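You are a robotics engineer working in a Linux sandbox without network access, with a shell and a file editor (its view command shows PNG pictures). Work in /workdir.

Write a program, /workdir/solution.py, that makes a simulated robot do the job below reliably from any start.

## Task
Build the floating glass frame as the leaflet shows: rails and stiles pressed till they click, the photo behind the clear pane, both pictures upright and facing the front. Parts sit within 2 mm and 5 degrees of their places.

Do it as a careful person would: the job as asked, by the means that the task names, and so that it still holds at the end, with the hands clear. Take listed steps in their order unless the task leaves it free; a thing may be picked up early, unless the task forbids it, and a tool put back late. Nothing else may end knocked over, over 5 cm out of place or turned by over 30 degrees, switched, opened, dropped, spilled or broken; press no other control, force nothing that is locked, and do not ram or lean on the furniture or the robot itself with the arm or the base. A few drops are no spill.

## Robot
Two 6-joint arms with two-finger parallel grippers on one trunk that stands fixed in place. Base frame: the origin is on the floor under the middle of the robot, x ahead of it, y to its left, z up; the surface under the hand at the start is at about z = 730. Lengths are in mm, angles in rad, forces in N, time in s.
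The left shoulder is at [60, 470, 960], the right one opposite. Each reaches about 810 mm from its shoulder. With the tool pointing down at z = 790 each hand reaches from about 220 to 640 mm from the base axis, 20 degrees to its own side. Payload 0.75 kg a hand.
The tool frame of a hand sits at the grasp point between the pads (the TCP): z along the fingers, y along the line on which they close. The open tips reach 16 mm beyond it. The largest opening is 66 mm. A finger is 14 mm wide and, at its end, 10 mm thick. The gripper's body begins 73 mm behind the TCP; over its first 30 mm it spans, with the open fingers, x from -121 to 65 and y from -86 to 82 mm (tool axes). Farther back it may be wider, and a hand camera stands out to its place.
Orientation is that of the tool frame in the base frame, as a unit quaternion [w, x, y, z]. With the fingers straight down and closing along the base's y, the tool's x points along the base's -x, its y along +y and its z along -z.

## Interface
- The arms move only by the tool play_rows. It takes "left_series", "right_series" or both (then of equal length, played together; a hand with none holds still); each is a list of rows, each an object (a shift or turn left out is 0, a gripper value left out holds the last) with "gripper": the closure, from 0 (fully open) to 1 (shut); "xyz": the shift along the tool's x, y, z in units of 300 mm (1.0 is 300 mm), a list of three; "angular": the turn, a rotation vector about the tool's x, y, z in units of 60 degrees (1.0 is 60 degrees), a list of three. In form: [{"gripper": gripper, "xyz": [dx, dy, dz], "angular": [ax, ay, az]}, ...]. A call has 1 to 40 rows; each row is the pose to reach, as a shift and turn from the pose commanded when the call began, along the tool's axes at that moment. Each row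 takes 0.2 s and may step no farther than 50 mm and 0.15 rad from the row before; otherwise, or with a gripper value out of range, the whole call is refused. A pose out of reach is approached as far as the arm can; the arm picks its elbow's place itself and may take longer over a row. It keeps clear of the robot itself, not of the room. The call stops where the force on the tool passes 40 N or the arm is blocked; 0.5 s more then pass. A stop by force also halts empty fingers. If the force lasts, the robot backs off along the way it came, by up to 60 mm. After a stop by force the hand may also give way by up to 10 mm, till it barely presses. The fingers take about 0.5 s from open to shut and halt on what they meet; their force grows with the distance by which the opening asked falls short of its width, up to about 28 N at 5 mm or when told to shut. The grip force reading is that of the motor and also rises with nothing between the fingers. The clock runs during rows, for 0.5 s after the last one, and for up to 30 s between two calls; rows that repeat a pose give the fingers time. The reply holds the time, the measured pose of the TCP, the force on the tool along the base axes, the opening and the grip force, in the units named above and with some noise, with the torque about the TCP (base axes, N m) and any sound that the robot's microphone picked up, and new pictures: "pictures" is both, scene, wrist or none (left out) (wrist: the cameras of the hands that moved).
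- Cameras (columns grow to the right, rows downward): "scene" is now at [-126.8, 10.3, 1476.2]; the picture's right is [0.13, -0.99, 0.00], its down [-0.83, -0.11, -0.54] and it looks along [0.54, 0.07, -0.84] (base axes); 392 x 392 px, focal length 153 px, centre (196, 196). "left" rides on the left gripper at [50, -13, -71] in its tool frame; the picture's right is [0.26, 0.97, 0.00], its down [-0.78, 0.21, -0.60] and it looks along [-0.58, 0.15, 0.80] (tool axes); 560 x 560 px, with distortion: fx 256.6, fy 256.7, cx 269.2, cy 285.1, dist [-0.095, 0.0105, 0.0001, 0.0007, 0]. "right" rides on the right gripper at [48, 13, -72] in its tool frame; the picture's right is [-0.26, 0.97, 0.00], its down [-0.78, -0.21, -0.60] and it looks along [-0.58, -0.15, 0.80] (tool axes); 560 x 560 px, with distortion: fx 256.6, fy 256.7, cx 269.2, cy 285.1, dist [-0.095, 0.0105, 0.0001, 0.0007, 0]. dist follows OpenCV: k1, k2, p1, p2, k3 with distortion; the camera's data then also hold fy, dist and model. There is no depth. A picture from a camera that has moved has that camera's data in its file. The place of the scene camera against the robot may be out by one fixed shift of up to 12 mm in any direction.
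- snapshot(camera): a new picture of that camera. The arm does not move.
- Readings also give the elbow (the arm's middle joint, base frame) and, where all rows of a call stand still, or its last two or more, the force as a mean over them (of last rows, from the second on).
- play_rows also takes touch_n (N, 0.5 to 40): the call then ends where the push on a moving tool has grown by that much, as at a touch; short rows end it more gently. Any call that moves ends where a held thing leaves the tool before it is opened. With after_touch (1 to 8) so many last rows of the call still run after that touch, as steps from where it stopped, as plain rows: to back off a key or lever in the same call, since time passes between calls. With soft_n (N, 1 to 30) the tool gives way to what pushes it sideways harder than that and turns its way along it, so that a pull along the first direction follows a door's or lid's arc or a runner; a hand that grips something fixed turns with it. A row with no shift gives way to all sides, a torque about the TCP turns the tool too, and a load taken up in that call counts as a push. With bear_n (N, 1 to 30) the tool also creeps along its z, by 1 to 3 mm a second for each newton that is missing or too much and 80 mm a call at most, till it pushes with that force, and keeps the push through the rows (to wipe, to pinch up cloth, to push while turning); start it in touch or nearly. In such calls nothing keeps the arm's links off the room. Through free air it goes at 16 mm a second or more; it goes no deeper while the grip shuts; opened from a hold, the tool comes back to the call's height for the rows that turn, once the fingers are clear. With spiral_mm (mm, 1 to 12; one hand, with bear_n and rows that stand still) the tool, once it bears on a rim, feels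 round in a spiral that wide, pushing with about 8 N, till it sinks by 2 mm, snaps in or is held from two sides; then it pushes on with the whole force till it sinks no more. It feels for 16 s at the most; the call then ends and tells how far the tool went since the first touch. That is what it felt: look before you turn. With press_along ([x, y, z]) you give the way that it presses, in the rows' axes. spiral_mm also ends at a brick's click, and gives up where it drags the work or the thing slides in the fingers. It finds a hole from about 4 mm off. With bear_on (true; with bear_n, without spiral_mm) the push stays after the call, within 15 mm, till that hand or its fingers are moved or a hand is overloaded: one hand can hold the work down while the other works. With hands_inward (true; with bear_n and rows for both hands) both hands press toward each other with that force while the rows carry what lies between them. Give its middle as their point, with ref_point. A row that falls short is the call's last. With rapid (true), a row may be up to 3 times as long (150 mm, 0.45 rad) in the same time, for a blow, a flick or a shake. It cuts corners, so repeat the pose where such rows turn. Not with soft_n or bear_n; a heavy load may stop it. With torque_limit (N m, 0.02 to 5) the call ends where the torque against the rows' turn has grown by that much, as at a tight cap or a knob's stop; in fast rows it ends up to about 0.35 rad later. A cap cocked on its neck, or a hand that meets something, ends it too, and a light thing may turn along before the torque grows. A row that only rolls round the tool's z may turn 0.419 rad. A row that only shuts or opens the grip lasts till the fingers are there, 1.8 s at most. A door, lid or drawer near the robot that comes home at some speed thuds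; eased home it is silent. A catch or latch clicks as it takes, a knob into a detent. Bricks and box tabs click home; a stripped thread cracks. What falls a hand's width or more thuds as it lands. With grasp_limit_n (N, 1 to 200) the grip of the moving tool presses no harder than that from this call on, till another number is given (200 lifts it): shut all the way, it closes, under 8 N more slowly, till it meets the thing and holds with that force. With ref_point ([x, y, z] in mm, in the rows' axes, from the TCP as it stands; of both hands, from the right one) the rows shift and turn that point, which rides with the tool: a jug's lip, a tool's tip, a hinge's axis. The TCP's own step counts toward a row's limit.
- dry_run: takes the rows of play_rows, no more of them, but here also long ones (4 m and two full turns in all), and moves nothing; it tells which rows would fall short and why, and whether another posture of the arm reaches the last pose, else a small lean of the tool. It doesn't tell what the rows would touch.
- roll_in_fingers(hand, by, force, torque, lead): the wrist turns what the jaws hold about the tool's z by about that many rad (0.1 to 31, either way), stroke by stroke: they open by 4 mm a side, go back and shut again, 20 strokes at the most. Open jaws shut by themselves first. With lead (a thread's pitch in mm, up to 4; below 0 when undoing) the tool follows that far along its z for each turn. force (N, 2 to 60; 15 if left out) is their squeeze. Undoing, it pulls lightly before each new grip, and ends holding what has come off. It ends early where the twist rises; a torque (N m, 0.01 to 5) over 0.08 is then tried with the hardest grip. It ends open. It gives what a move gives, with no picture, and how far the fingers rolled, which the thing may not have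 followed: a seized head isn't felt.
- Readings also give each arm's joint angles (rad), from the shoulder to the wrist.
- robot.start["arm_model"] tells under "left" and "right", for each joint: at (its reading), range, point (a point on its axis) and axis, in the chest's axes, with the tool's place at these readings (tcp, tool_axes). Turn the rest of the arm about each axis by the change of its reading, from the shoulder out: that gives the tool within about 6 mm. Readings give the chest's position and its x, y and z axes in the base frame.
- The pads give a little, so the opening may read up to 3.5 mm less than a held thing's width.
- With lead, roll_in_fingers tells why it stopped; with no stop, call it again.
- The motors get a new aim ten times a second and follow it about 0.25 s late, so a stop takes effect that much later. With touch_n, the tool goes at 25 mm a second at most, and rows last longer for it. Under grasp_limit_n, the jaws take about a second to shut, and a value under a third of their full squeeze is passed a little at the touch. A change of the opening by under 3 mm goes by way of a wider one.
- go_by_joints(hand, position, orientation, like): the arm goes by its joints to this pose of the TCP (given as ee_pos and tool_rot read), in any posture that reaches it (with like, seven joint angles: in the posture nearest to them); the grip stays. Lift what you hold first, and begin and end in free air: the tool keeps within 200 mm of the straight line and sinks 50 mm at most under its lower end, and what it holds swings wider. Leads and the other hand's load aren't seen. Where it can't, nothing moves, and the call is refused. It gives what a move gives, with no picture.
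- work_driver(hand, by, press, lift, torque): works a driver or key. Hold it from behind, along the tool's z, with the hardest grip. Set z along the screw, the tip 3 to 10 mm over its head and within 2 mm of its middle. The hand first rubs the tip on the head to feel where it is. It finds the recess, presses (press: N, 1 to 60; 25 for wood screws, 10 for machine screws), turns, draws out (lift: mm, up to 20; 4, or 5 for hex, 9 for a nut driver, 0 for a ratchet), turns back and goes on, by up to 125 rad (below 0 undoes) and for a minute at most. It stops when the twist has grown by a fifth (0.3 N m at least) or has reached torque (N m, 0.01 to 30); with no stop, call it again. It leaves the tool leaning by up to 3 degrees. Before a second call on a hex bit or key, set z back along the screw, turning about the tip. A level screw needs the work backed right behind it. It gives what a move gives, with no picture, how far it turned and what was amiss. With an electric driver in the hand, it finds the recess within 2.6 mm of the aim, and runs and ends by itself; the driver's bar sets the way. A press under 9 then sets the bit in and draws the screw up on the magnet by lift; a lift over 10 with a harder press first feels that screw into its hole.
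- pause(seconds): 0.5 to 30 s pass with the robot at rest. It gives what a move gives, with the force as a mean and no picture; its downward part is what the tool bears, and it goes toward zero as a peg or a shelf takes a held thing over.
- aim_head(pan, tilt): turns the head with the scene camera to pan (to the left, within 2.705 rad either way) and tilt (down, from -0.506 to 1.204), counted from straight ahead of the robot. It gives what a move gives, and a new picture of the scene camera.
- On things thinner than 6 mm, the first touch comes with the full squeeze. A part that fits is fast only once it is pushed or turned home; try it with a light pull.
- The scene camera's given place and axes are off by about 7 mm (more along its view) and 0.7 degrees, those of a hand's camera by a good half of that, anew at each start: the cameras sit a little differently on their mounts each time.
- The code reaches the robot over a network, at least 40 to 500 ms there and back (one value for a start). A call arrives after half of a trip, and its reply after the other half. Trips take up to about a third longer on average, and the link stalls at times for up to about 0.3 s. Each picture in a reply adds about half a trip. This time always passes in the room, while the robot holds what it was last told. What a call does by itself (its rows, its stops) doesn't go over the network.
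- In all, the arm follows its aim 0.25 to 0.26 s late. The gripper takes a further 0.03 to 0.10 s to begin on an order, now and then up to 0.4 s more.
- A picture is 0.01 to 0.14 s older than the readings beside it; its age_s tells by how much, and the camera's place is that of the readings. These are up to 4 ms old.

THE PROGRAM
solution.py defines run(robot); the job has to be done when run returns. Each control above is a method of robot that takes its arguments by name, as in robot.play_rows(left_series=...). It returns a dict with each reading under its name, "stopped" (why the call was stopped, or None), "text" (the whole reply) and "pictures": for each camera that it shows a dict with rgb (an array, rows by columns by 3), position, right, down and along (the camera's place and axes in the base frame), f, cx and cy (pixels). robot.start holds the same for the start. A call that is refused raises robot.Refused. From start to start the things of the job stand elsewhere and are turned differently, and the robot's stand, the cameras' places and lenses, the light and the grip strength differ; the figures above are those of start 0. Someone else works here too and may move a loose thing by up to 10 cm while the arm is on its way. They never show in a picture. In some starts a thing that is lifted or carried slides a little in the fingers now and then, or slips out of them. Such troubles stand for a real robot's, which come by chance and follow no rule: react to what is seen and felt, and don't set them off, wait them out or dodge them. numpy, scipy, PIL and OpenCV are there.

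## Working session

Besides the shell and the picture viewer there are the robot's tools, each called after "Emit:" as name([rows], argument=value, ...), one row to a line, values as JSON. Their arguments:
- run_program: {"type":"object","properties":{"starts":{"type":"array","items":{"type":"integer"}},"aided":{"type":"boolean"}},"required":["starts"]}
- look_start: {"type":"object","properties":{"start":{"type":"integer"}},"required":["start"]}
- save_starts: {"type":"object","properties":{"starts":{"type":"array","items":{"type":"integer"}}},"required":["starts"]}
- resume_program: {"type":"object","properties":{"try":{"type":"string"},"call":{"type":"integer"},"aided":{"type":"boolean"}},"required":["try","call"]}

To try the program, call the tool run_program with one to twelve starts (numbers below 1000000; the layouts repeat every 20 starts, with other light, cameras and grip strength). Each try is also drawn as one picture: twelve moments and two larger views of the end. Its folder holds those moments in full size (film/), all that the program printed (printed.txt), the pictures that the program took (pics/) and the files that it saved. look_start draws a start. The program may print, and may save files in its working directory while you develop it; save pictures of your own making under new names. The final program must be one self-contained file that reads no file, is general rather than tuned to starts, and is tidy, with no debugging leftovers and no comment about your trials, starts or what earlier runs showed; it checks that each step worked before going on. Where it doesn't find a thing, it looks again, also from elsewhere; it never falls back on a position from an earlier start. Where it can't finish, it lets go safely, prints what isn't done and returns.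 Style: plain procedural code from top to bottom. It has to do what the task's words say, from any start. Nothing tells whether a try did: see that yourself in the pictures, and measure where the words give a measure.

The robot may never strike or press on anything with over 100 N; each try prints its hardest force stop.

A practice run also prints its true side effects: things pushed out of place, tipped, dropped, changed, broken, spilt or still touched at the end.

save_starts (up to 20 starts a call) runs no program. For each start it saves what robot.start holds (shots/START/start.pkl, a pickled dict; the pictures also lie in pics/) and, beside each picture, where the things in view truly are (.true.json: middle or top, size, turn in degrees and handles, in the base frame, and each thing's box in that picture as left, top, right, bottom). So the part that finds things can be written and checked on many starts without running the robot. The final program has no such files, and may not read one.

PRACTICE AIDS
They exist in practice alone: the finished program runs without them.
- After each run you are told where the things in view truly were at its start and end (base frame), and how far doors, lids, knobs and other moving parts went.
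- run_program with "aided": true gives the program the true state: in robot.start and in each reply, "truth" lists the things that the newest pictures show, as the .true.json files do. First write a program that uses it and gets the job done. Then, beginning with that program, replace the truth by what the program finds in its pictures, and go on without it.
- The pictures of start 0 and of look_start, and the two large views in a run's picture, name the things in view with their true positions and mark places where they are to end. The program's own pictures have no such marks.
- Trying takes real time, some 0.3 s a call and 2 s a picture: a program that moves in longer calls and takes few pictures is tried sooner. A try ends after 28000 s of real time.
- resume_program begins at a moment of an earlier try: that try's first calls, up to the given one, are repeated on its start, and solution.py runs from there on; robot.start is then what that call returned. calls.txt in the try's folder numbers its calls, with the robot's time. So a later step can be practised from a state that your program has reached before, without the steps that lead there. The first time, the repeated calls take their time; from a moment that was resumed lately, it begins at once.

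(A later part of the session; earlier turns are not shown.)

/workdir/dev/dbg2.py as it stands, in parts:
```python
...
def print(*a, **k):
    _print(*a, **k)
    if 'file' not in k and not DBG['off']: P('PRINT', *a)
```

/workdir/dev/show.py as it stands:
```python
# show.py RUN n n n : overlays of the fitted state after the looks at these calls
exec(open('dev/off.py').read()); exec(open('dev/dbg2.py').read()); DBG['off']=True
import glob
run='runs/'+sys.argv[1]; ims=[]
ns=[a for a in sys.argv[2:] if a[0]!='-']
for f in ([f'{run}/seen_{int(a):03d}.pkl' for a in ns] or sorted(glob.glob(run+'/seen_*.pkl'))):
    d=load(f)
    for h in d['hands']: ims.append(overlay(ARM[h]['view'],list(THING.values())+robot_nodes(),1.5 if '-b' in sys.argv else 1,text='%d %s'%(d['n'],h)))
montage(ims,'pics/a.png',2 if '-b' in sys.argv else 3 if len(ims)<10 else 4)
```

```bash
cd /workdir && n=$(grep -n "PLAN top rail" runs/038_start181/log.txt | head -1 | cut -d: -f1); sed -n $((n+126)),$((n+300))p runs/038_start181/log.txt | grep  "LOOK\|PLAN\|PRINT\|moved" | cut -c1-190; python dev/show.py 038_start181 265 274 277 319
```

```text
[333 732s] LOOK ['right'] ['top rail'] 0.3s top ra 46/46(6/6)
[333 732s]        top rail moved [ 0.56 -0.13 -0.    0.   -0.   -0.02] at [-144.09   -8.62  -19.74   -0.02    0.04   80.11] sd [1.44 0.48 0.01 0.   0.   0.36]
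[333 732s] PLAN top rail left cost 1.2 pad [ 0.  0. 10.] dir [ 0.   -0.74 -0.67] camx [-0.    0.67 -0.74] stop None 2.5s
[337 748s] LOOK ['left'] ['top rail'] 0.5s plinth 34/34 board 13/14 photo  283/302 clear  26/26 backdr 12/12 bottom 70/70 first  100/122 second 84/98 top ra 68/105(19/28)
[337 748s]        top rail moved [ 2.47  1.6  -0.   -0.   -0.   -0.32] at [-145.19   -5.93  -19.74   -0.03    0.04   79.79] sd [0.41 0.31 0.02 0.   0.   0.18]
[340 752s] LOOK ['left'] ['top rail'] 1.6s plinth 29/29 photo  296/310 clear  13/13 backdr 8/8 bottom 31/31 first  61/89 second 88/97 top ra 31/69(19/28)
[340 752s]        top rail moved [0. 0. 0. 0. 0. 0.] at [-145.25   -6.07  -19.78   -0.03    0.04   79.77] sd [0.41 0.31 0.02 0.   0.   0.18]
[342 756s] PRINT the top rail is not between the fingers; trying again
[348 766s] LOOK ['right'] () 0.5s plinth 154/158 board 39/39 photo  317/356 clear  62/62 backdr 83/83 bottom 28/61 first  27/86 second 41/50
[348 766s]        photo pane moved [ 1.22 -0.06  0.14 -0.04  0.27  0.19] at [-24.51  -0.18  12.03  -0.06   0.03   0.19] sd [0.3  0.23 0.25 0.12 0.15 0.12]
[351 783s] LOOK ['left'] () 0.5s plinth 156/210 board 40/53 photo  85/179 clear  62/98 backdr 21/21 bottom 7/36 first  22/25 second 77/124
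[353 789s] LOOK ['left'] () 0.5s plinth 98/124 board 40/40 photo  110/208 clear  75/77 backdr 75/75 bottom 11/32 first  0/5 second 79/121
[353 789s]        clear pane moved [-1.49  0.2  -0.13  0.02  0.77  0.09] at [-29.23   0.17  12.2   -0.02   0.77   0.11] sd [0.24 0.35 0.35 0.17 0.11 0.17]
[355 803s] LOOK ['left'] () 0.3s plinth 148/165 board 39/39 bottom 7/7 first  60/61
[357 810s] LOOK ['left'] () 0.7s plinth 206/268 board 22/41 photo  13/25 clear  10/12 backdr 25/26 bottom 6/6 first  129/132 second 0/3
[357 810s] PLAN top rail right cost 2.0 pad [  0. -10.  10.] dir [ 0.   -0.74 -0.67] camx [-0.    0.67 -0.74] stop None 8.5s
[360 827s] LOOK ['right'] ['top rail'] 0.7s plinth 43/62 board 14/16 photo  203/211 clear  52/54 backdr 61/61 bottom 50/58 second 106/116 top ra 59/108(20/28)
[360 827s]        top rail moved [-0.37  0.63  0.01 -0.   -0.   -0.44] at [-145.37   -6.29  -19.68   -0.06    0.04   79.56] sd [0.33 0.24 0.02 0.   0.   0.16]
[363 831s] LOOK ['right'] ['top rail'] 2.3s plinth 38/38 photo  124/130 backdr 61/61 bottom 28/29 second 82/82 top ra 38/80(12/21)
[363 831s]        top rail moved [0. 0. 0. 0. 0. 0.] at [-145.38   -6.14  -19.62   -0.05    0.04   79.6 ] sd [0.33 0.24 0.02 0.   0.   0.16]
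[366 838s] PRINT the top rail is not between the fingers; trying again
[372 847s] LOOK ['right'] () 0.6s plinth 140/146 board 65/65 photo  131/218 clear  4/4 backdr 218/218 bottom 8/25 first  54/105 second 72/76
[372 847s] PLAN top rail left cost 1.2 pad [ 0.  0. 10.] dir [ 0.   -0.74 -0.67] camx [-0.    0.67 -0.74] stop None 2.1s
[376 861s] LOOK ['left'] ['top rail'] 0.5s plinth 38/38 board 18/18 photo  294/308 clear  34/35 backdr 16/16 bottom 72/73 first  73/100 second 106/117 top ra 74/108(19/28)
[376 861s]        top rail moved [ 0.03  0.37 -0.   -0.   -0.   -0.04] at [-145.     -5.85  -19.65   -0.05    0.03   79.89] sd [0.34 0.25 0.02 0.   0.   0.16]
[379 865s] LOOK ['left'] ['top rail'] 1.3s plinth 30/30 photo  298/310 clear  16/16 backdr 9/9 bottom 30/31 first  66/95 second 92/100 top ra 25/56(10/19)
[379 865s]        top rail moved [0. 0. 0. 0. 0. 0.] at [-145.08   -5.89  -19.67   -0.07    0.03   79.87] sd [0.34 0.25 0.02 0.   0.   0.16]
[381 869s] PRINT the top rail is not between the fingers; trying again
[386 880s] LOOK ['right'] () 0.4s plinth 159/169 board 9/14 photo  166/244 clear  20/20 bottom 42/48 first  3/11 second 118/157
[386 880s]        photo pane moved [ 1.37  0.1   0.12 -0.03  0.25 -0.18] at [-24.07   0.11  11.86  -0.04  -0.04  -0.13] sd [0.24 0.22 0.26 0.11 0.13 0.18]
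[386 880s] PLAN top rail right cost 1.2 pad [ 0.  0. 10.] dir [ 0.   -0.74 -0.67] camx [-0.    0.67 -0.74] stop None 6.1s
[390 900s] LOOK ['right'] ['top rail'] 1.2s plinth 37/59 board 17/19 photo  209/217 clear  7/9 backdr 75/75 bottom 54/55 second 103/111 top ra 49/73(15/23)
[390 900s]        top rail moved [-1.87 -0.05 -0.    0.   -0.   -0.68] at [-144.62   -7.46  -19.72   -0.07    0.03   79.47] sd [0.42 0.3  0.03 0.01 0.01 0.19]
[394 906s] LOOK ['right'] ['top rail'] 1.6s plinth 37/37 photo  191/197 backdr 69/69 bottom 27/28 second 92/94 top ra 21/64(14/23)
[394 906s]        top rail moved [0. 0. 0. 0. 0. 0.] at [-144.6    -7.51  -19.75   -0.09    0.03   79.5 ] sd [0.42 0.3  0.03 0.01 0.01 0.19]
[397 912s] PRINT the top rail is not between the fingers; trying again
[397 912s] PRINT Giving up: the top rail could not be fitted. Not fitted: top rail, backdrop.
```

View /workdir/pics/a.png

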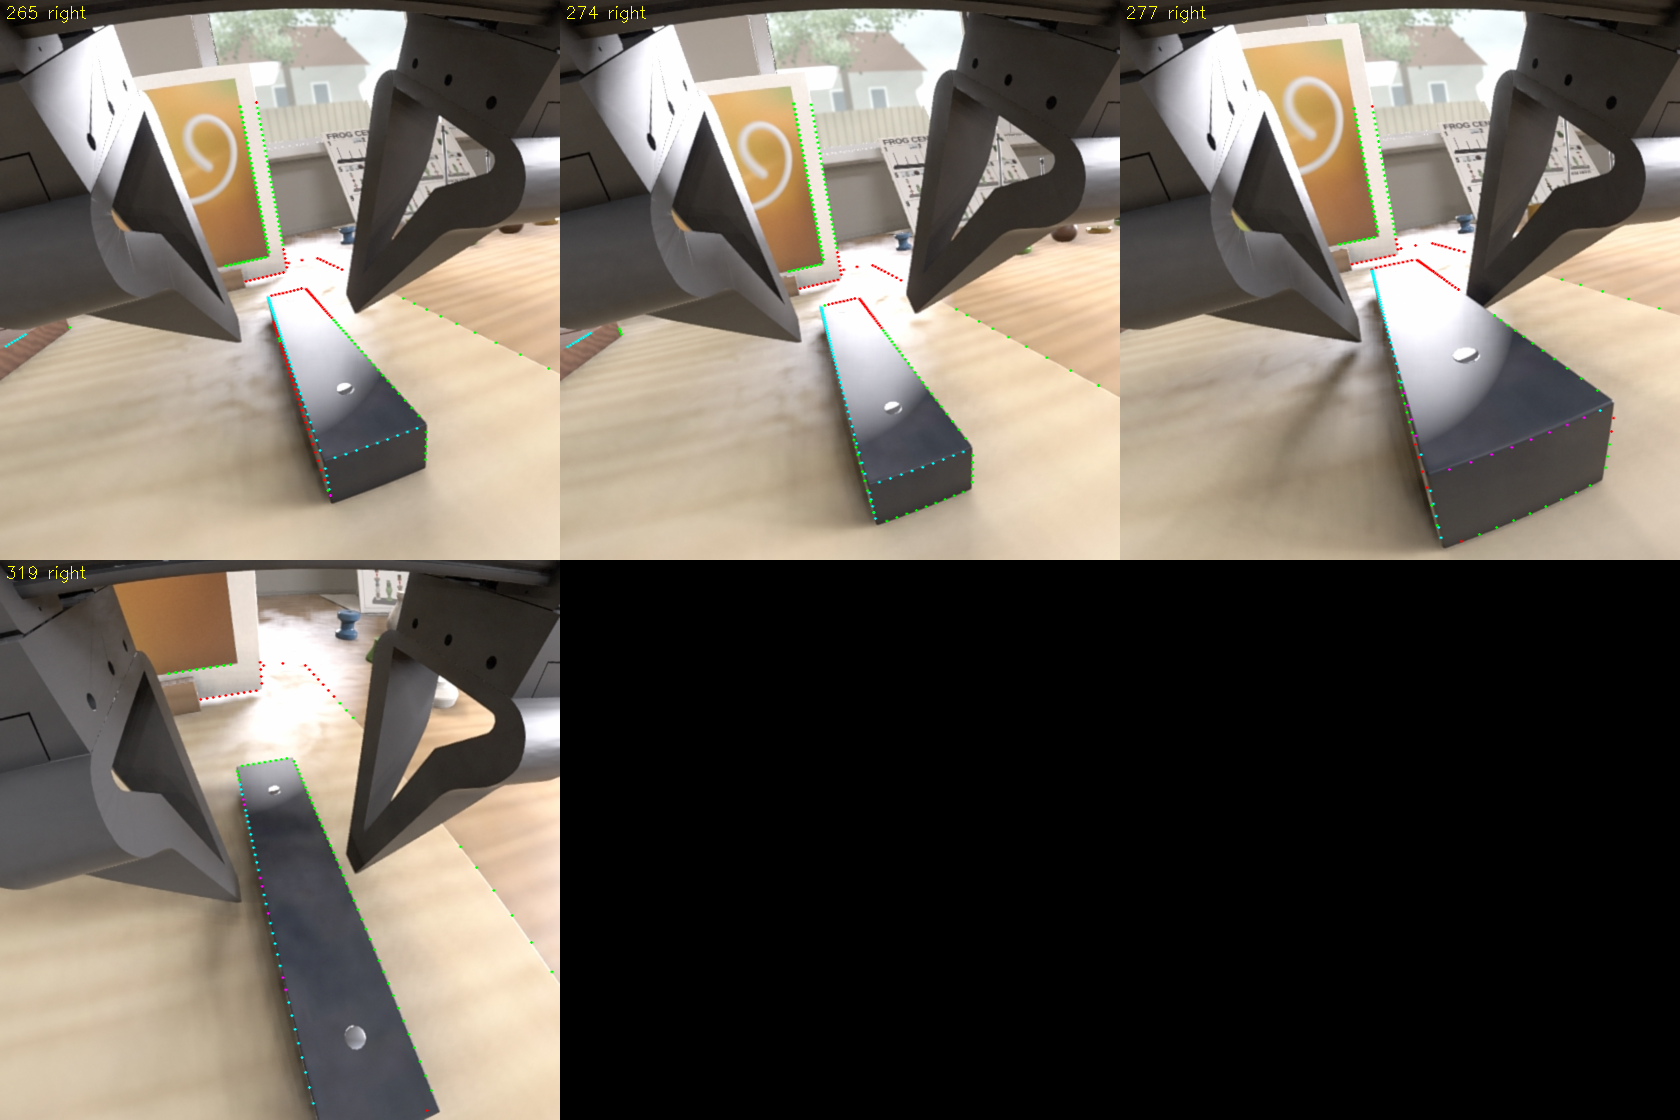

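```bash
cd /workdir && python dev/show.py 038_start181 337 340 360 363 379 394; grep -n "def overlay" -A22 dev/dbg2.py dev/off.py | head -50
```

```text
dev/off.py:15:def overlay(view, things, scale=1.5, gamma=0.75, text=''):
dev/off.py-16-    im=np.clip(view['image']-12,0,255)[...,::-1]
dev/off.py-17-    im=(255*(im/255)**gamma).astype(np.uint8)
dev/off.py-18-    im=cv2.resize(im,None,fx=scale,fy=scale,interpolation=cv2.INTER_CUBIC)
dev/off.py-19-    e=visible_edges(view,things)
dev/off.py-20-    if len(e['owner']):
dev/off.py-21-        pl,st=edge_candidates(view,e,3)
dev/off.py-22-        ok=agreement(np.zeros(len(pl)),pl,st,.8).max(1)>.2
dev/off.py-23-        for p,o,s in zip(e['pixels'],ok,e['signed']):
dev/off.py-24-            q=((p+.5)*scale-.5)*16
dev/off.py-25-            cv2.circle(im,(int(q[0]),int(q[1])),12,((0,255,0) if s else (255,255,0)) if o else ((0,0,255) if s else (255,0,255)),-1,cv2.LINE_AA,4)
dev/off.py-26-    if view['image'].shape[0]>=560:
dev/off.py-27-        R=where(view['node'])[:3,:3]; k=int(np.round(np.degrees(np.arctan2(R[2,0],-R[2,1]))/90))%4
dev/off.py-28-        im=np.ascontiguousarray(np.rot90(im,k))
dev/off.py-29-    cv2.putText(im,text,(5,18),0,0.55,(0,255,255),1)
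dev/off.py-30-    return im
```

View /workdir/pics/a.png

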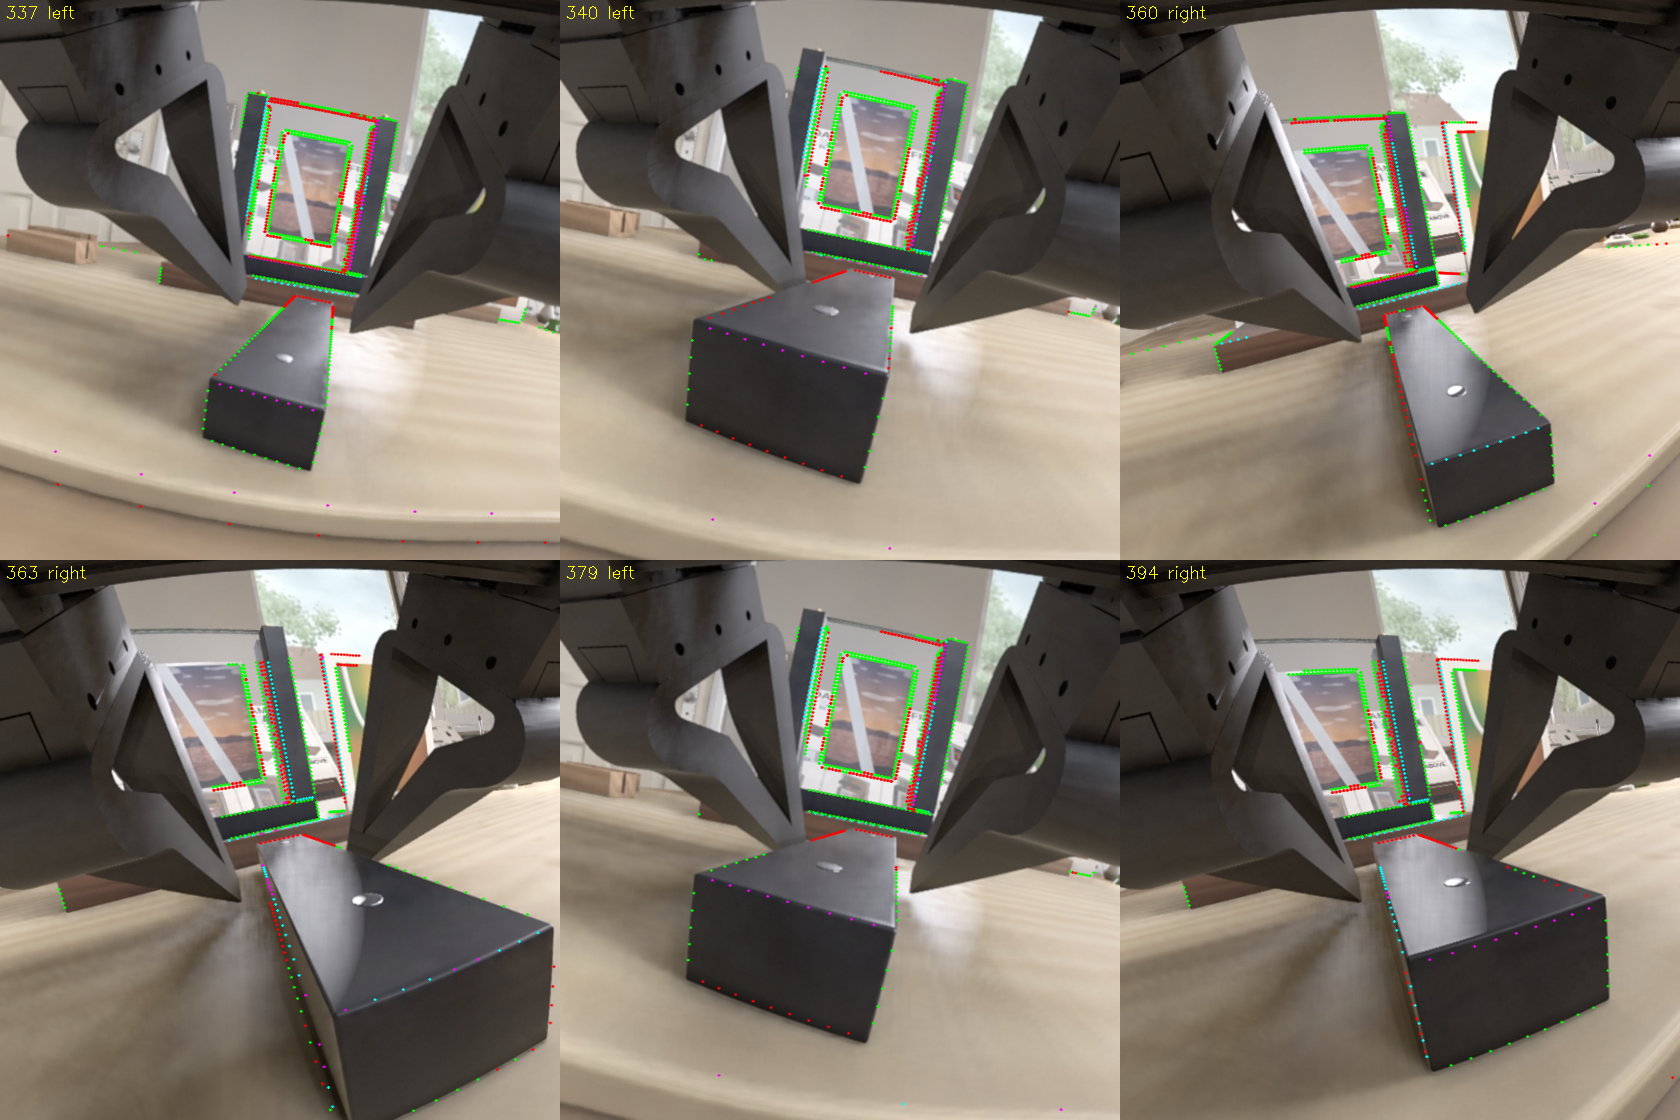

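```bash
cd /workdir && cat > dev/alarms.py <<'E'
import re,glob,sys,numpy as np
for f in sorted(glob.glob('runs/02[6-9]*/log.txt')+glob.glob('runs/03*/log.txt')):
    L=open(f).read().splitlines()
    for i,l in enumerate(L):
        m=re.search(r'PRINT the (.*?) is not (where it was|between the fingers)',l)
        if not m or m[1]=='plinth': continue
        name=m[1]
        j=next((k for k in range(i,0,-1) if 'LOOK' in L[k] and "['%s']"%name in L[k]),None)
        if j is None: continue
        c=re.search(name[:6]+r' (\d+/\d+\(\d+/\d+\))',L[j])
        def at(l): return np.array([float(x) for x in re.search(r'at \[(.*?)\]',l)[1].split()])
        a=next((at(L[k]) for k in range(j,i) if name+' moved' in L[k]),None)
        b=next((at(L[k]) for k in range(i,len(L)) if name+' moved' in L[k] and 'LOOK' not in L[k]),None)
        d='?' if a is None or b is None else '%.0f mm %.0f deg'%(np.linalg.norm(a[:2]-b[:2]),abs((a[5]-b[5]+90)%180-90))
        print(f.split('/')[1],L[j].split(']')[0],name,'|',m[2],c[1] if c else '-',d)
E
python dev/alarms.py
```

```text
026_start70 [145 345s photo pane | where it was 202/414(130/228) 1 mm 0 deg
026_start80 [8 61s bottom rail | where it was 45/116(8/39) 54 mm 1 deg
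026_start86 [122 290s second stile | where it was 0/54(0/12) 72 mm 1 deg
026_start97 [14 92s bottom rail | where it was 0/83(0/26) 54 mm 4 deg
026_start99 [89 236s second stile | where it was 6/80(0/12) 82 mm 2 deg
027_start102 [143 405s second stile | where it was 0/106(0/25) 87 mm 1 deg
027_start105 [10 81s bottom rail | where it was 55/137(4/35) 72 mm 0 deg
027_start105 [306 682s top rail | where it was 25/56(7/14) 0 mm 1 deg
027_start106 [42 162s bottom rail | where it was 0/98(0/18) 100 mm 0 deg
027_start109 [336 712s backdrop | where it was 11/43(11/27) 3 mm 0 deg
027_start109 [343 723s backdrop | where it was 10/58(9/26) 1 mm 0 deg
027_start109 [350 732s backdrop | where it was 9/47(9/23) 6 mm 0 deg
027_start110 [108 272s second stile | where it was 65/145(4/24) 75 mm 0 deg
027_start113 [373 794s backdrop | where it was 38/53(1/14) 261 mm 0 deg
027_start118 [272 777s top rail | where it was 58/80(5/16) 48 mm 0 deg
032_start101 [10 79s bottom rail | where it was 28/81(0/10) 75 mm 0 deg
032_start108 [44 167s first stile | where it was 20/84(5/13) 88 mm 1 deg
032_start114 [8 54s bottom rail | where it was 20/97(0/9) 97 mm 1 deg
033_start122 [57 182s first stile | where it was 68/133(0/18) 79 mm 0 deg
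033_start129 [66 235s first stile | where it was 47/116(4/24) 90 mm 0 deg
033_start130 [95 270s second stile | where it was 41/92(0/12) 60 mm 0 deg
034_start125 [130 333s second stile | where it was 6/83(0/12) 91 mm 0 deg
034_start134 [54 196s bottom rail | where it was 0/98(0/18) 78 mm 7 deg
035_start135 [331 990s top rail | where it was 24/63(2/28) 60 mm 0 deg
035_start136 [51 152s first stile | between the fingers 18/49(4/7) ?
035_start141 [229 529s clear pane | where it was 101/258(101/142) 1 mm 0 deg
035_start153 [272 672s top rail | where it was 50/107(19/28) 1 mm 1 deg
036_start136 [58 194s first stile | where it was 13/88(0/20) 74 mm 0 deg
036_start175 [8 57s bottom rail | where it was 2/110(0/31) 99 mm 1 deg
038_start181 [115 274s second stile | where it was 59/128(1/26) 77 mm 0 deg
038_start181 [265 573s top rail | where it was 39/99(11/19) 1 mm 0 deg
038_start181 [277 604s top rail | between the fingers 26/69(5/23) 0 mm 0 deg
038_start181 [291 638s top rail | between the fingers 22/63(5/23) 0 mm 0 deg
038_start181 [305 672s top rail | between the fingers 21/64(5/23) 1 mm 0 deg
038_start181 [340 752s top rail | between the fingers 31/69(19/28) 0 mm 0 deg
038_start181 [363 831s top rail | between the fingers 38/80(12/21) 0 mm 0 deg
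038_start181 [379 865s top rail | between the fingers 25/56(10/19) 2 mm 0 deg
038_start181 [394 906s top rail | between the fingers 21/64(14/23) ?
038_start199 [466 722s top rail | between the fingers 27/56(9/14) 1 mm 0 deg
```

```bash
cd /workdir && for r in 038_start204 038_start213; do echo "=== $r"; n=$(grep -n "PLAN backdrop" runs/$r/log.txt | head -1 | cut -d: -f1); m=$(grep -n "was stopped" runs/$r/log.txt | head -1 | cut -d: -f1); sed -n $n,$((m+22))p runs/$r/log.txt | grep -v "innov" | cut -c1-200; done
```

```text
=== 038_start204
[329 665s] PLAN backdrop right cost 3.1 pad [  0. -48. 195.] dir [ 0.    0.95 -0.31] camx [-0.    0.31  0.95] stop [-144.16  -12.26  148.86   -0.01   -0.02   -8.76] 14.1s
[330 682s]     r 1  at [ 475.74    8.74 1008.21] F [-2.6, -2.6, -0.6] op 22.6   
[331 691s]     r 40  at [ 635.47 -298.61  948.28] F [-5.9, 1.2, 0.7] op 22.6   
[331 691s]         miss [ 2.71  5.45 -2.61] [ 0.63  0.65 -0.07] dq [ 0.49  1.34 -1.74  0.66 -0.08  1.16] side [0 0 0 0 0 0]
[332 691s] LOOK ['right'] ['backdrop'] 0.5s plinth 76/78 board 42/47 photo  69/93 clear  4/4 backdr 153/153(78/78) bottom 19/36 first  78/94 second 154/159 top ra 68/68
[332 691s]        board moved [ 1.09  0.11  0.    0.   -0.   -0.36] at [-45.51  -3.78 -19.74  -0.03  -0.04  -0.39] sd [0.5  0.91 0.06 0.01 0.01 0.12]
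[332 691s]        backdrop moved [-0.01 -0.14  0.11  0.12 -0.63  0.01] at [  68.23 -259.69  -15.33    0.04   -2.26   -0.45] sd [0.56 0.79 0.24 0.06 0.12 0.13]
[333 693s]     r 3  at [ 628.49 -298.02  943.26] F [8.8, -0.4, -1.4] op 22.6   
[333 693s]         miss [-1.16 -2.38 -4.39] [-0.02  0.07 -0.21] dq [-0.24 -0.18  1.2   0.03 -0.26 -0.92] side [0 0 0 0 0 0]
[334 694s]     r 3  at [ 627.94 -295.88  945.47] F [0.3, -0.1, -0.7] op 22.6   
[334 694s]         miss [-1.71 -0.24 -2.18] [-0.02  0.23  0.11] dq [-0.03 -0.18  0.76 -0.04  0.01 -0.38] side [0 0 0 0 0 0]
[335 696s]     r 7  at [ 630.51 -265.27  941.75] F [2.0, 0.6, -0.1] op 22.6   
[335 696s]         miss [-0.04 -1.01  4.26] [-0.04 -0.43 -0.12] dq [-0.09 -0.62  0.37 -0.01 -0.09 -0.16] side [0 0 0 0 0 0]
[336 696s] LOOK ['right'] ['backdrop'] 0.6s plinth 50/83 board 40/48 backdr 111/111(75/75) bottom 14/36 first  98/111 second 155/159 top ra 66/67
[336 696s]        backdrop moved [ 0.05 -0.24  0.02  0.   -0.05 -0.03] at [  68.4  -259.91  -15.31    0.04   -2.31   -0.43] sd [0.51 0.67 0.23 0.05 0.12 0.11]
[337 698s]     r 3  at [ 631.84 -264.54  946.26] F [-1.9, -0.2, 1.8] op 22.6   
[337 698s]         miss [ 1.28 -0.04  8.76] [-0.17 -0.55  0.16] dq [ 0.01 -0.34 -1.15 -0.31  0.37  0.88] side [0 0 0 0 0 0]
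[338 700s]     r 3  at [ 628.74 -264.14  928.37] F [4.9, 0.0, -0.1] op 22.6   
[338 700s]         miss [-1.82  0.36 -9.13] [-0.13  0.5  -0.03] dq [ 0.05  0.3   1.12  0.01 -0.37 -0.86] side [0 0 0 0 0 0]
[339 701s]     r 3  at [ 631.57 -264.25  936.13] F [-1.2, 0.0, -1.4] op 22.6   
[339 701s]         miss [ 1.    0.25 -1.37] [-0.05  0.29 -0.18] dq [ 0.03  0.31 -0.39 -0.04 -0.1   0.42] side [0 0 0 0 0 0]
[340 702s]     r 1  at [ 631.57 -264.06  936.53] F [0.9, -0.9, 0.3] op 4.8   
[341 704s]     r 8  at [ 630.56 -262.94  968.32] F [-3.4, 0.1, -3.2] op 4.3   
[341 704s]         miss [-1.01  1.12 -3.21] [-0.25  0.17  0.12] dq [ 0.14  0.01  0.45 -0.21 -0.14 -0.25] side [0 0 0 0 0 0]
[342 714s]     r 39  at [ 417.7  -16.2 1103.3] F [3.5, 2.6, -1.0] op 4.3   
[342 714s]         miss [-2.72 -2.21  2.27] [-0.26 -1.4   0.48] dq [-0.02 -0.74  0.63 -0.16  0.06 -1.31] side [0 0 0 0 0 0]
[342 714s] PLAN backdrop left cost 2.5 pad [  0.  32. 195.] dir [ 0.   -0.95 -0.31] camx [ 0.   -0.31  0.95] stop None 0.9s
[343 716s]     l 1  at [544.38  67.51 982.39] F [4.9, -3.3, 0.5] op 23.0   
[344 724s]     l 40  at [ 438.1   124.89 1119.89] F [1.1, 0.9, 3.1] op 23.0   
[345 726s]     l 1  at [ 437.87  125.21 1117.89] F [3.4, -1.1, 1.2] op 23.0   
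[345 726s]         miss [-0.4   1.03  0.55] [-0.19  0.41 -0.12] dq [ 0.17 -0.    0.06 -0.23  0.39 -0.15] side [0 0 0 0 0 0]
[347 726s] LOOK ['left', 'right'] ['backdrop'] 4.0s board 66/68 backdr 65/110(51/87) first  2/2 top ra 28/28
[347 726s]        backdrop moved [-2.4  -1.16 -5.09 -3.39  2.49 -0.92] at [-146.97  -16.39  145.97   -3.61    1.03   -9.04] sd [0.94 4.39 1.58 0.92 0.25 0.17]
[348 732s]     l 4  at [ 443.25  124.96 1105.29] F [0.9, -0.5, 0.6] op 23.0   
[348 732s]         miss [ 0.23 -0.04  1.11] [-0.07 -0.28  0.1 ] dq [-0.01 -0.12 -0.03 -0.02 -0.14  0.12] side [0 0 0 0 0 0]
[349 734s]     l 7  at [ 437.49   94.63 1094.31] F [-0.5, 1.1, -0.8] op 23.0   
[349 734s]         miss [ 0.06  1.34 -2.31] [0.24 0.49 0.02] dq [ 0.16  0.07  0.24  0.11  0.18 -0.22] side [0 0 0 0 0 0]
[351 734s] LOOK ['left', 'right'] ['backdrop'] 4.2s board 57/58 backdr 30/81(27/73) first  1/1 top ra 28/28
[351 734s]        backdrop moved [0. 0. 0. 0. 0. 0.] at [-147.08  -16.35  147.16   -3.51    1.09   -9.17] sd [0.94 4.39 1.58 0.92 0.25 0.17]
[352 740s]     l 3  at [ 437.71   91.89 1097.35] F [0.2, 1.1, -0.6] op 23.0   
[352 740s]         miss [-0.1  -1.28  0.07] [-0.01 -0.13 -0.02] dq [-0.15  0.07 -0.14  0.   -0.15  0.03] side [0 0 0 0 0 0]
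[353 741s]     l 1  at [ 437.4    91.58 1097.44] F [-2.4, 0.7, -0.5] op 4.2   
[354 742s]     r 1  at [ 415.39  -16.49 1105.92] F [3.5, 1.8, 0.0] op 23.2   
[355 744s]     r 7  at [ 408.55  -49.77 1120.38] F [2.0, 2.1, -0.1] op 23.2   
[355 744s]         miss [-1.29 -0.48  3.62] [ 0.07 -0.35 -0.2 ] dq [ 0.14 -0.54  0.11 -0.23 -0.34  0.25] side [0 0 0 0 0 0]
[356 746s]     r 5  at [ 405.88  -68.66 1122.1 ] F [0.8, 1.6, 0.3] op 23.2   
[356 746s]         miss [-0.79 -0.61 -0.86] [ 0.05  0.08 -0.22] dq [ 0.04 -0.23  0.49  0.3  -0.28 -0.23] side [0 0 0 0 0 0]
[358 746s] LOOK ['left', 'right'] ['backdrop'] 1.5s board 82/82 backdr 108/159(36/78) top ra 29/29
[358 746s]        backdrop moved [-0.89 -2.07  0.29  7.68  0.81 -0.32] at [-148.    -17.76  147.33    4.44    0.73   -9.91] sd [0.6  1.12 0.75 0.21 0.18 0.12]
[358 746s] CHECKPOINT held backdrop
[358 746s] BEGIN carry_over backdrop
[359 755s]     l 31  at [608.78 130.4  979.96] F [-0.1, -0.5, 3.8] op 4.2   
[359 755s]         miss [ 1.68 -2.36 10.59] [-0.9  -0.41 -0.1 ] dq [-0.15 -0.02 -1.46 -0.48  0.2  -0.88] side [0 0 0 0 0 0]
[360 756s]     r 1  at [ 406.2   -69.55 1122.45] F [-0.3, 0.3, -0.7] op 65.3   
[361 767s]     r 19  at [ 580.8  -114.39  899.03] F [-6.1, -1.6, -0.4] op 65.3   
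[361 767s]         miss [-1.08  4.27 -3.05] [-0.02  0.84  0.29] dq [ 0.38  0.9  -1.16 -0.18  0.47  1.06] side [0 0 0 0 0 0]
[363 767s] LOOK ['left', 'right'] ['backdrop'] 3.5s plinth 175/247 board 29/34 backdr 148/288(24/150) bottom 37/38 first  32/32 second 123/133 top ra 38/38
[363 767s]        plinth moved [-1.23  0.46  0.    0.   -0.   -0.2 ] at [0. 0. 0. 0. 0. 0.] sd [1.04 1.48 0.16 0.03 0.04 0.24]
[363 767s]        board moved [-1.63  0.83 -0.02 -0.01 -0.   -0.57] at [-46.85  -2.77 -19.77  -0.05  -0.03  -0.38] sd [1.15 2.5  0.47 0.11 0.13 0.27]
[363 767s]        backdrop moved [-0.08  4.97 -1.14  1.97 -1.98 -0.11] at [37.22 -8.13 40.77 -3.11 -1.66  0.07] sd [0.46 0.97 0.61 0.36 0.16 0.13]
[363 767s] LOOK ['left', 'right'] ['backdrop'] 1.5s plinth 161/211 board 28/31 backdr 257/339(115/186) bottom 39/46 second 121/133 top ra 44/45
[363 767s]        backdrop moved [-0.27 -0.84 -0.41 -0.92  0.34  0.06] at [ 35.02 -15.07  19.61  -4.74  -0.73  -0.24] sd [0.28 0.44 0.32 0.12 0.09 0.08]
[363 767s] REL backdrop low [ -0.8 -15.4  26.1] z [26.2 41.  41.1] rot [-4.7 -0.7 -0.2] plinth [571.6  55.3]
[363 767s] RESULT carry_over backdrop None
[363 767s] BEGIN enter backdrop
[364 788s]     l 4  at [611.05 132.13 980.  ] F [-8.6, -0.4, 3.0] op 4.2   
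[364 788s]         miss [-1.09 -4.17  2.59] [ 0.13 -0.15 -0.22] dq [-0.42 -0.06 -0.49  0.22 -0.23 -0.46] side [0 0 0 0 0 0]
[366 788s] LOOK ['left', 'right'] ['backdrop'] 0.5s plinth 166/195 board 32/36 backdr 262/345(112/187) bottom 25/25 second 124/134 top ra 51/51
[366 788s]        backdrop moved [ 0.76 -0.97 -0.35 -0.29 -0.21  0.17] at [36.17 -9.06 18.4  -4.18 -0.37 -0.05] sd [0.25 0.37 0.28 0.1  0.08 0.07]
[366 788s] REL backdrop low [ 0.1 -9.3 25.8] z [25.8 38.9 39. ] rot [-4.2 -0.4 -0. ] plinth [571.7  55.6]
[367 791s]     l 5  at [613.52 135.65 980.02] F [1.2, -3.6, 7.0] op 4.2   
[367 791s]         miss [ 1.2  -0.88  6.82] [-1.15 -0.56  0.13] dq [-0.03 -0.06 -0.45 -1.07  0.12  0.34] side [0 0 0 0 0 0]
[368 792s]     l 5  at [611.93 136.7  980.03] F [7.4, -4.9, 11.3] op 4.2   
[368 792s]         miss [-0.4   0.18  6.84] [-1.14 -0.34  0.14] dq [ 0.03 -0.54  0.48 -1.16  0.19  0.59] side [0 0 0 0 0 0]
[369 794s]     l 5  at [611.   136.62 980.37] F [-2.9, -2.1, 14.5] op 4.2   
[369 794s]         miss [-1.33  0.09  7.18] [-0.27  0.04 -0.12] dq [-0.   -0.77  0.26 -0.1   0.21 -0.49] side [0 0 0 0 0 0]
[370 796s]     l 5  at [613.13 136.51 979.98] F [2.0, -2.3, 15.8] op 4.2   
[370 796s]         miss [ 0.81 -0.01  6.79] [-0.28 -1.01 -0.06] dq [ 0.03 -0.32 -0.54 -0.04  0.08  0.2 ] side [0 0 0 0 0 0]
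[371 798s]     l 5  at [613.09 136.61 979.87] F [-3.7, -1.9, 18.3] op 4.2   
[371 798s]         miss [0.76 0.09 6.68] [-0.66 -0.41  0.37] dq [ 0.02 -0.56  0.22 -0.68 -0.18  0.24] side [0 0 0 0 0 0]
[372 799s]     l 5  at [613.02 136.35 979.77] F [-1.5, -2.7, 21.8] op 4.2   
[372 799s]         miss [ 0.7  -0.18  6.58] [-0.49 -0.46  0.08] dq [ 0.01 -0.34 -0.3  -0.34  0.03 -0.07] side [0 0 0 0 0 0]
[373 801s]     l 5  at [612.12 136.07 979.78] F [8.0, -5.5, 23.9] op 4.2   
[373 801s]         miss [-0.2  -0.45  6.58] [-0.49 -0.58 -0.04] dq [-0.03 -0.46 -0.07 -0.35  0.1   0.16] side [0 0 0 0 0 0]
[374 803s]     l 5  at [612.02 136.08 979.67] F [7.0, -4.7, 27.5] op 4.2   
[374 803s]         miss [-0.31 -0.45  6.48] [-0.49 -0.35 -0.03] dq [-0.03 -0.47 -0.03 -0.36  0.1  -0.04] side [0 0 0 0 0 0]
[375 804s]     l 5  at [611.91 136.08 979.68] F [2.9, -4.1, 29.1] op 4.2   
[375 804s]         miss [-0.41 -0.44  6.48] [-0.54 -0.41  0.03] dq [-0.04 -0.54  0.14 -0.46  0.06  0.15] side [0 0 0 0 0 0]
[376 806s]     l 5  at [612.02 136.18 979.57] F [4.1, -4.5, 32.2] op 4.2   
[376 806s]         miss [-0.31 -0.34  6.38] [-0.54 -0.19  0.04] dq [-0.03 -0.5   0.09 -0.45  0.08 -0.1 ] side [0 0 0 0 0 0]
[376 806s] HOVER backdrop 10 moves low [ 0.4 -6.3 25.3] high [ 0.5 -5.7 39.6]
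[378 806s] LOOK ['left', 'right'] ['backdrop'] 1.0s plinth 162/206 board 32/35 backdr 273/348(119/188) bottom 8/8 second 120/133 top ra 52/52
[378 806s]        backdrop moved [ 0.5  -0.93 -0.5  -0.24 -0.1   0.11] at [36.88 -7.57 18.29 -4.8  -0.47  0.08] sd [0.25 0.35 0.27 0.09 0.08 0.07]
[378 806s] REL backdrop low [ 0.6 -7.9 24.7] z [24.8 39.8 39.8] rot [-4.8 -0.5  0.1] plinth [572.   55.7]
[379 809s]     l 5  at [611.63 135.88 979.76] F [-2.3, -3.7, 32.4] op 4.2   
[379 809s]         miss [-1.01 -0.93  5.84] [-0.57 -0.46  0.1 ] dq [-0.11 -0.67  0.56 -0.61 -0.09  0.49] side [0 0 0 0 0 0]
[380 811s]     l 4  at [613.48 137.28 979.98] F [-9.4, -1.5, 33.6] op 4.2   
[380 811s]         miss [0.84 0.47 6.06] [ 0.3  -0.42 -0.05] dq [ 0.06 -0.38 -0.67  0.61  0.02 -0.74] side [0 0 0 0 0 0]
[381 812s]     l 5  at [613.46 137.48 979.57] F [-7.9, -1.0, 35.9] op 4.2   
[381 812s]         miss [0.82 0.67 5.65] [-0.15 -0.78  0.04] dq [ 0.08 -0.37 -0.29  0.02  0.02  0.13] side [0 0 0 0 0 0]
[382 814s]     l 4  at [613.57 137.68 980.06] F [-1.3, 1.5, 0.9] op 4.2 stopped in row 3 (left hand): the force on the tool passed its limit at 40 N (the readings are from after the stop); the command
[383 815s]     l 3  at [613.57 137.59 980.06] F [-3.0, 1.1, 2.9] op 4.2  ['stops so far: 1, the hardest at 40 N'] 
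[384 816s]     l 3  at [613.37 137.49 980.06] F [5.8, -2.4, -1.5] op 4.2  ['stops so far: 1, the hardest at 40 N'] 
[384 816s]         miss [-0.2  -0.09 -2.92] [ 0. -0. -0.] dq [-0.01  0.19  0.22 -0.11 -0.03  0.42] side [0 0 0 0 0 0]
[384 816s] PRINT the left arm was stopped: stopped in row 3 (left hand): the force on the tool passed its limit at 40 N (the readings are from after the stop); the commanded pose is now the measured o
[385 818s]     l 3  at [613.29 137.5  980.06] F [6.9, -1.7, -2.0] op 4.2  ['stops so far: 1, the hardest at 40 N'] 
[386 819s]     r 3  at [ 582.57 -114.14  901.12] F [-5.1, -1.2, 0.1] op 65.3  ['stops so far: 1, the hardest at 40 N'] 
[386 819s] CHECKPOINT held backdrop
[386 819s] BEGIN carry_over backdrop
[387 823s]     r 17  at [ 308.39 -428.55 1095.79] F [1.9, -0.9, 0.8] op 65.3  ['stops so far: 1, the hardest at 40 N'] 
[387 823s]         miss [ 1.02 -3.52 -2.75] [ 0.51 -0.76 -0.07] dq [-1.29 -0.5   1.    0.64 -1.33 -1.17] side [0 0 0 0 0 0]
[388 825s]     l 5  at [608.53 110.27 985.65] F [-0.1, 0.0, 0.8] op 4.2  ['stops so far: 1, the hardest at 40 N'] 
[388 825s]         miss [-0.16  2.52  5.69] [-0.24 -0.36  0.04] dq [ 0.24 -0.74  0.49 -0.15  0.18  0.22] side [0 0 0 0 0 0]
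[389 836s]     r 17  at [ 559.27 -107.75  901.1 ] F [-1.1, -0.2, -0.4] op 65.3  ['stops so far: 1, the hardest at 40 N'] 
[389 836s]         miss [-1.34  0.9  -1.82] [-0.74  0.03  0.06] dq [ 0.27 -0.08  0.09 -0.83 -0.33  0.54] side [0 0 0 0 0 0]
[391 836s] LOOK ['left', 'right'] ['backdrop'] 1.3s plinth 133/178 board 32/47 backdr 104/207(36/130) bottom 14/27 first  17/76 second 147/153 top ra 57/62
[391 836s]        backdrop moved [ 1.01 -1.39 -1.63  2.31  0.79  0.65] at [38.04 -1.56 35.54 -1.65  0.69  0.86] sd [0.48 0.61 0.39 0.15 0.14 0.08]
[391 836s] LOOK ['left', 'right'] ['backdrop'] 0.8s plinth 115/130 board 32/51 backdr 228/282(173/189) bottom 16/30 first  16/76 second 147/153 top ra 54/58
[391 836s]        backdrop moved [ 0.19 -0.36 -0.03 -0.03  0.   -0.23] at [39.31  3.61  5.73  2.6   1.11  0.02] sd [0.29 0.38 0.28 0.15 0.09 0.15]
[391 836s] REL backdrop low [ 3.1  3.7 15.6] z [15.7 23.8 23.9] rot [2.6 1.1 0. ] plinth [571.8  54.9]
[391 836s] RESULT carry_over backdrop None
[391 836s] BEGIN enter backdrop
[392 853s]     l 8  at [602.81 125.57 977.97] F [7.9, -1.5, -2.0] op 4.2  ['stops so far: 1, the hardest at 40 N'] 
=== 038_start213
[282 579s] PLAN backdrop right cost 3.1 pad [  0. -48. 195.] dir [ 0.    0.95 -0.31] camx [-0.    0.31  0.95] stop [-123.12   26.68  134.43   -0.02   -0.02   -1.61] 11.8s
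[283 592s]     r 1  at [ 486.28  -21.3  1019.43] F [0.7, 0.7, 0.7] op 22.7   
[284 601s]     r 40  at [ 625.6  -299.78  951.41] F [2.2, -0.6, 0.8] op 22.7   
[285 602s]     r 1  at [ 626.04 -299.62  948.  ] F [6.4, -0.7, 0.8] op 22.7   
[285 602s]         miss [ 1.13  2.95 -3.21] [ 0.81  0.31 -0.23] dq [ 0.21  0.61 -0.05  0.88 -0.3  -0.12] side [0 0 0 0 0 0]
[286 602s] LOOK ['right'] ['backdrop'] 0.5s plinth 77/77 board 45/46 photo  11/72 clear  6/22 backdr 158/158(80/80) bottom 15/35 first  78/99 second 165/167 top ra 63/66
[286 602s]        backdrop moved [-0.22  1.16 -0.21  0.1  -0.17  0.04] at [  72.87 -256.61  -15.37   -0.02   -2.12    0.36] sd [0.48 0.36 0.22 0.06 0.11 0.12]
[287 604s]     r 3  at [ 623.16 -292.55  949.26] F [0.2, 0.0, -1.4] op 22.7   
[287 604s]         miss [-0.88 -0.02  1.59] [ 0.06 -0.32  0.07] dq [-0.01 -0.4   0.53  0.08 -0.04 -0.45] side [0 0 0 0 0 0]
[288 606s]     r 7  at [ 625.04 -261.81  935.49] F [-2.9, 0.1, 0.6] op 22.7   
[288 606s]         miss [ 0.34 -0.66 -2.  ] [-0.03  0.73  0.01] dq [-0.06  0.5  -0.64 -0.13  0.32  0.82] side [0 0 0 0 0 0]
[289 606s] LOOK ['right'] ['backdrop'] 0.5s plinth 70/70 board 42/42 photo  12/12 backdr 113/113(74/74) bottom 13/33 first  74/75 second 161/161 top ra 63/68
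[289 606s]        backdrop moved [ 0.12 -0.07 -0.14  0.05 -0.1  -0.09] at [  73.24 -256.85  -15.52    0.03   -2.22    0.28] sd [0.48 0.52 0.21 0.05 0.12 0.11]
[290 607s]     r 1  at [ 625.36 -262.3   935.87] F [-4.3, -1.0, 0.7] op 4.5   
[291 609s]     r 8  at [ 625.22 -261.41  965.53] F [9.6, -0.4, -2.8] op 4.4   
[291 609s]         miss [-0.14  0.89 -5.35] [-0.52  0.02  0.1 ] dq [ 0.14  0.29  0.13 -0.47 -0.24 -0.34] side [0 0 0 0 0 0]
[292 612s]     r 22  at [ 586.65 -250.02  974.34] F [-1.6, 1.0, -1.0] op 9.2 stopped in row 6 (right hand): the force on the tool passed its limit at 40 N (the readings are from after the stop); the c
[292 612s] PRINT the right arm was stopped: stopped in row 6 (right hand): the force on the tool passed its limit at 40 N (the readings are from after the stop); the commanded pose is now the measured
[293 613s]     l 3  at [537.53  66.62 981.68] F [-3.6, 1.7, -1.6] op 0.0  ['stops so far: 1, the hardest at 40 N'] 
[294 614s]     r 3  at [ 588.64 -252.39  976.82] F [-1.8, -1.4, 3.3] op 7.4  ['stops so far: 1, the hardest at 40 N'] 
[295 616s]     r 33  at [ 496.95 -168.83 1034.37] F [-8.6, -2.0, 0.6] op 0.0 stopped in row 8 (right hand): the held thing left the tool; the commanded pose is now the measured one ['stops so far: 1, 
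[296 618s]     r 1  at [ 497.16 -168.83 1034.47] F [-0.5, -0.2, 0.6] op 7.9  ['stops so far: 1, the hardest at 40 N'] 
[296 618s] PRINT the backdrop has slipped out of the fingers; trying again
[297 619s]     l 3  at [537.66  66.31 982.68] F [-6.1, 1.5, -1.1] op 0.0  ['stops so far: 1, the hardest at 40 N'] 
[298 620s]     r 3  at [ 498.95 -168.66 1031.36] F [-8.3, -2.6, -0.5] op 7.9  ['stops so far: 1, the hardest at 40 N'] 
[299 621s]     r 1  at [ 499.66 -168.48 1030.96] F [-4.3, -0.4, 1.1] op 65.9  ['stops so far: 1, the hardest at 40 N'] 
[300 627s]     r 14  at [ 617.48 -335.31 1016.69] F [3.5, -0.5, 0.3] op 65.9  ['stops so far: 1, the hardest at 40 N'] 
[300 627s]         miss [  3.74  -0.84 -11.91] [-0.21  0.97 -0.37] dq [-0.02  1.83 -1.29 -0.23  0.13  0.51] side [0 0 0 0 0 0]
[301 627s] LOOK ['right'] ['backdrop'] 2.8s plinth 62/107 board 39/39 backdr 116/116(79/79) bottom 15/22 first  21/22 second 40/67
[301 627s]        board moved [-4.72  4.48  0.02 -0.   -0.   -4.05] at [-49.08   2.22 -19.81  -0.04  -0.03  -3.72] sd [1.15 1.5  0.23 0.05 0.06 0.28]
[301 627s]        backdrop moved [  0.38 -10.64   0.71   0.16  -0.12   0.19] at [  48.8  -270.34  -14.84    0.08   -1.36   -3.52] sd [1.09 0.63 1.01 0.17 0.35 0.16]
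[301 627s] PLAN backdrop right cost 1.9 pad [  0. -32. 195.] dir [ 0.    0.57 -0.82] camx [-0.    0.82  0.57] stop [-150.53 -116.77  146.59   -0.03   -0.02    3.26] 12.3s
[302 643s]     r 1  at [ 623.26 -330.47 1017.11] F [8.9, 0.8, 1.7] op 23.2  ['stops so far: 1, the hardest at 40 N'] 
[303 645s]     r 6  at [ 594.42 -285.27  982.12] F [10.9, 0.3, 2.2] op 23.2  ['stops so far: 1, the hardest at 40 N'] 
[303 645s]         miss [-3.09 -3.79  2.36] [-0.06  0.81 -0.  ] dq [-0.37 -0.36  0.16  0.    1.05  0.28] side [0 0 0 0 0 0]
[304 645s] LOOK ['right'] ['backdrop'] 0.7s plinth 52/108 board 26/26 photo  10/12 clear  0/14 backdr 73/73(73/73) bottom 12/24 first  5/8 second 37/62
[304 645s]        board moved [ 0.85 -2.66  0.    0.   -0.01 -0.03] at [-48.41  -0.49 -19.81  -0.04  -0.04  -3.75] sd [0.58 0.81 0.23 0.05 0.06 0.18]
[304 645s]        backdrop moved [-0.14 -0.21 -0.3   0.   -0.44  0.03] at [  49.2  -273.29  -15.14    0.07   -1.81   -3.52] sd [0.95 0.59 0.8  0.14 0.31 0.15]
```

```bash
cd /workdir && python dev/show.py 038_start204 358 363 378 391; ls runs/038_start204/seen_36* runs/038_start204/look_36*
```

```text
runs/038_start204/look_363.pkl
runs/038_start204/look_366.pkl
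runs/038_start204/seen_363.pkl
runs/038_start204/seen_366.pkl
```

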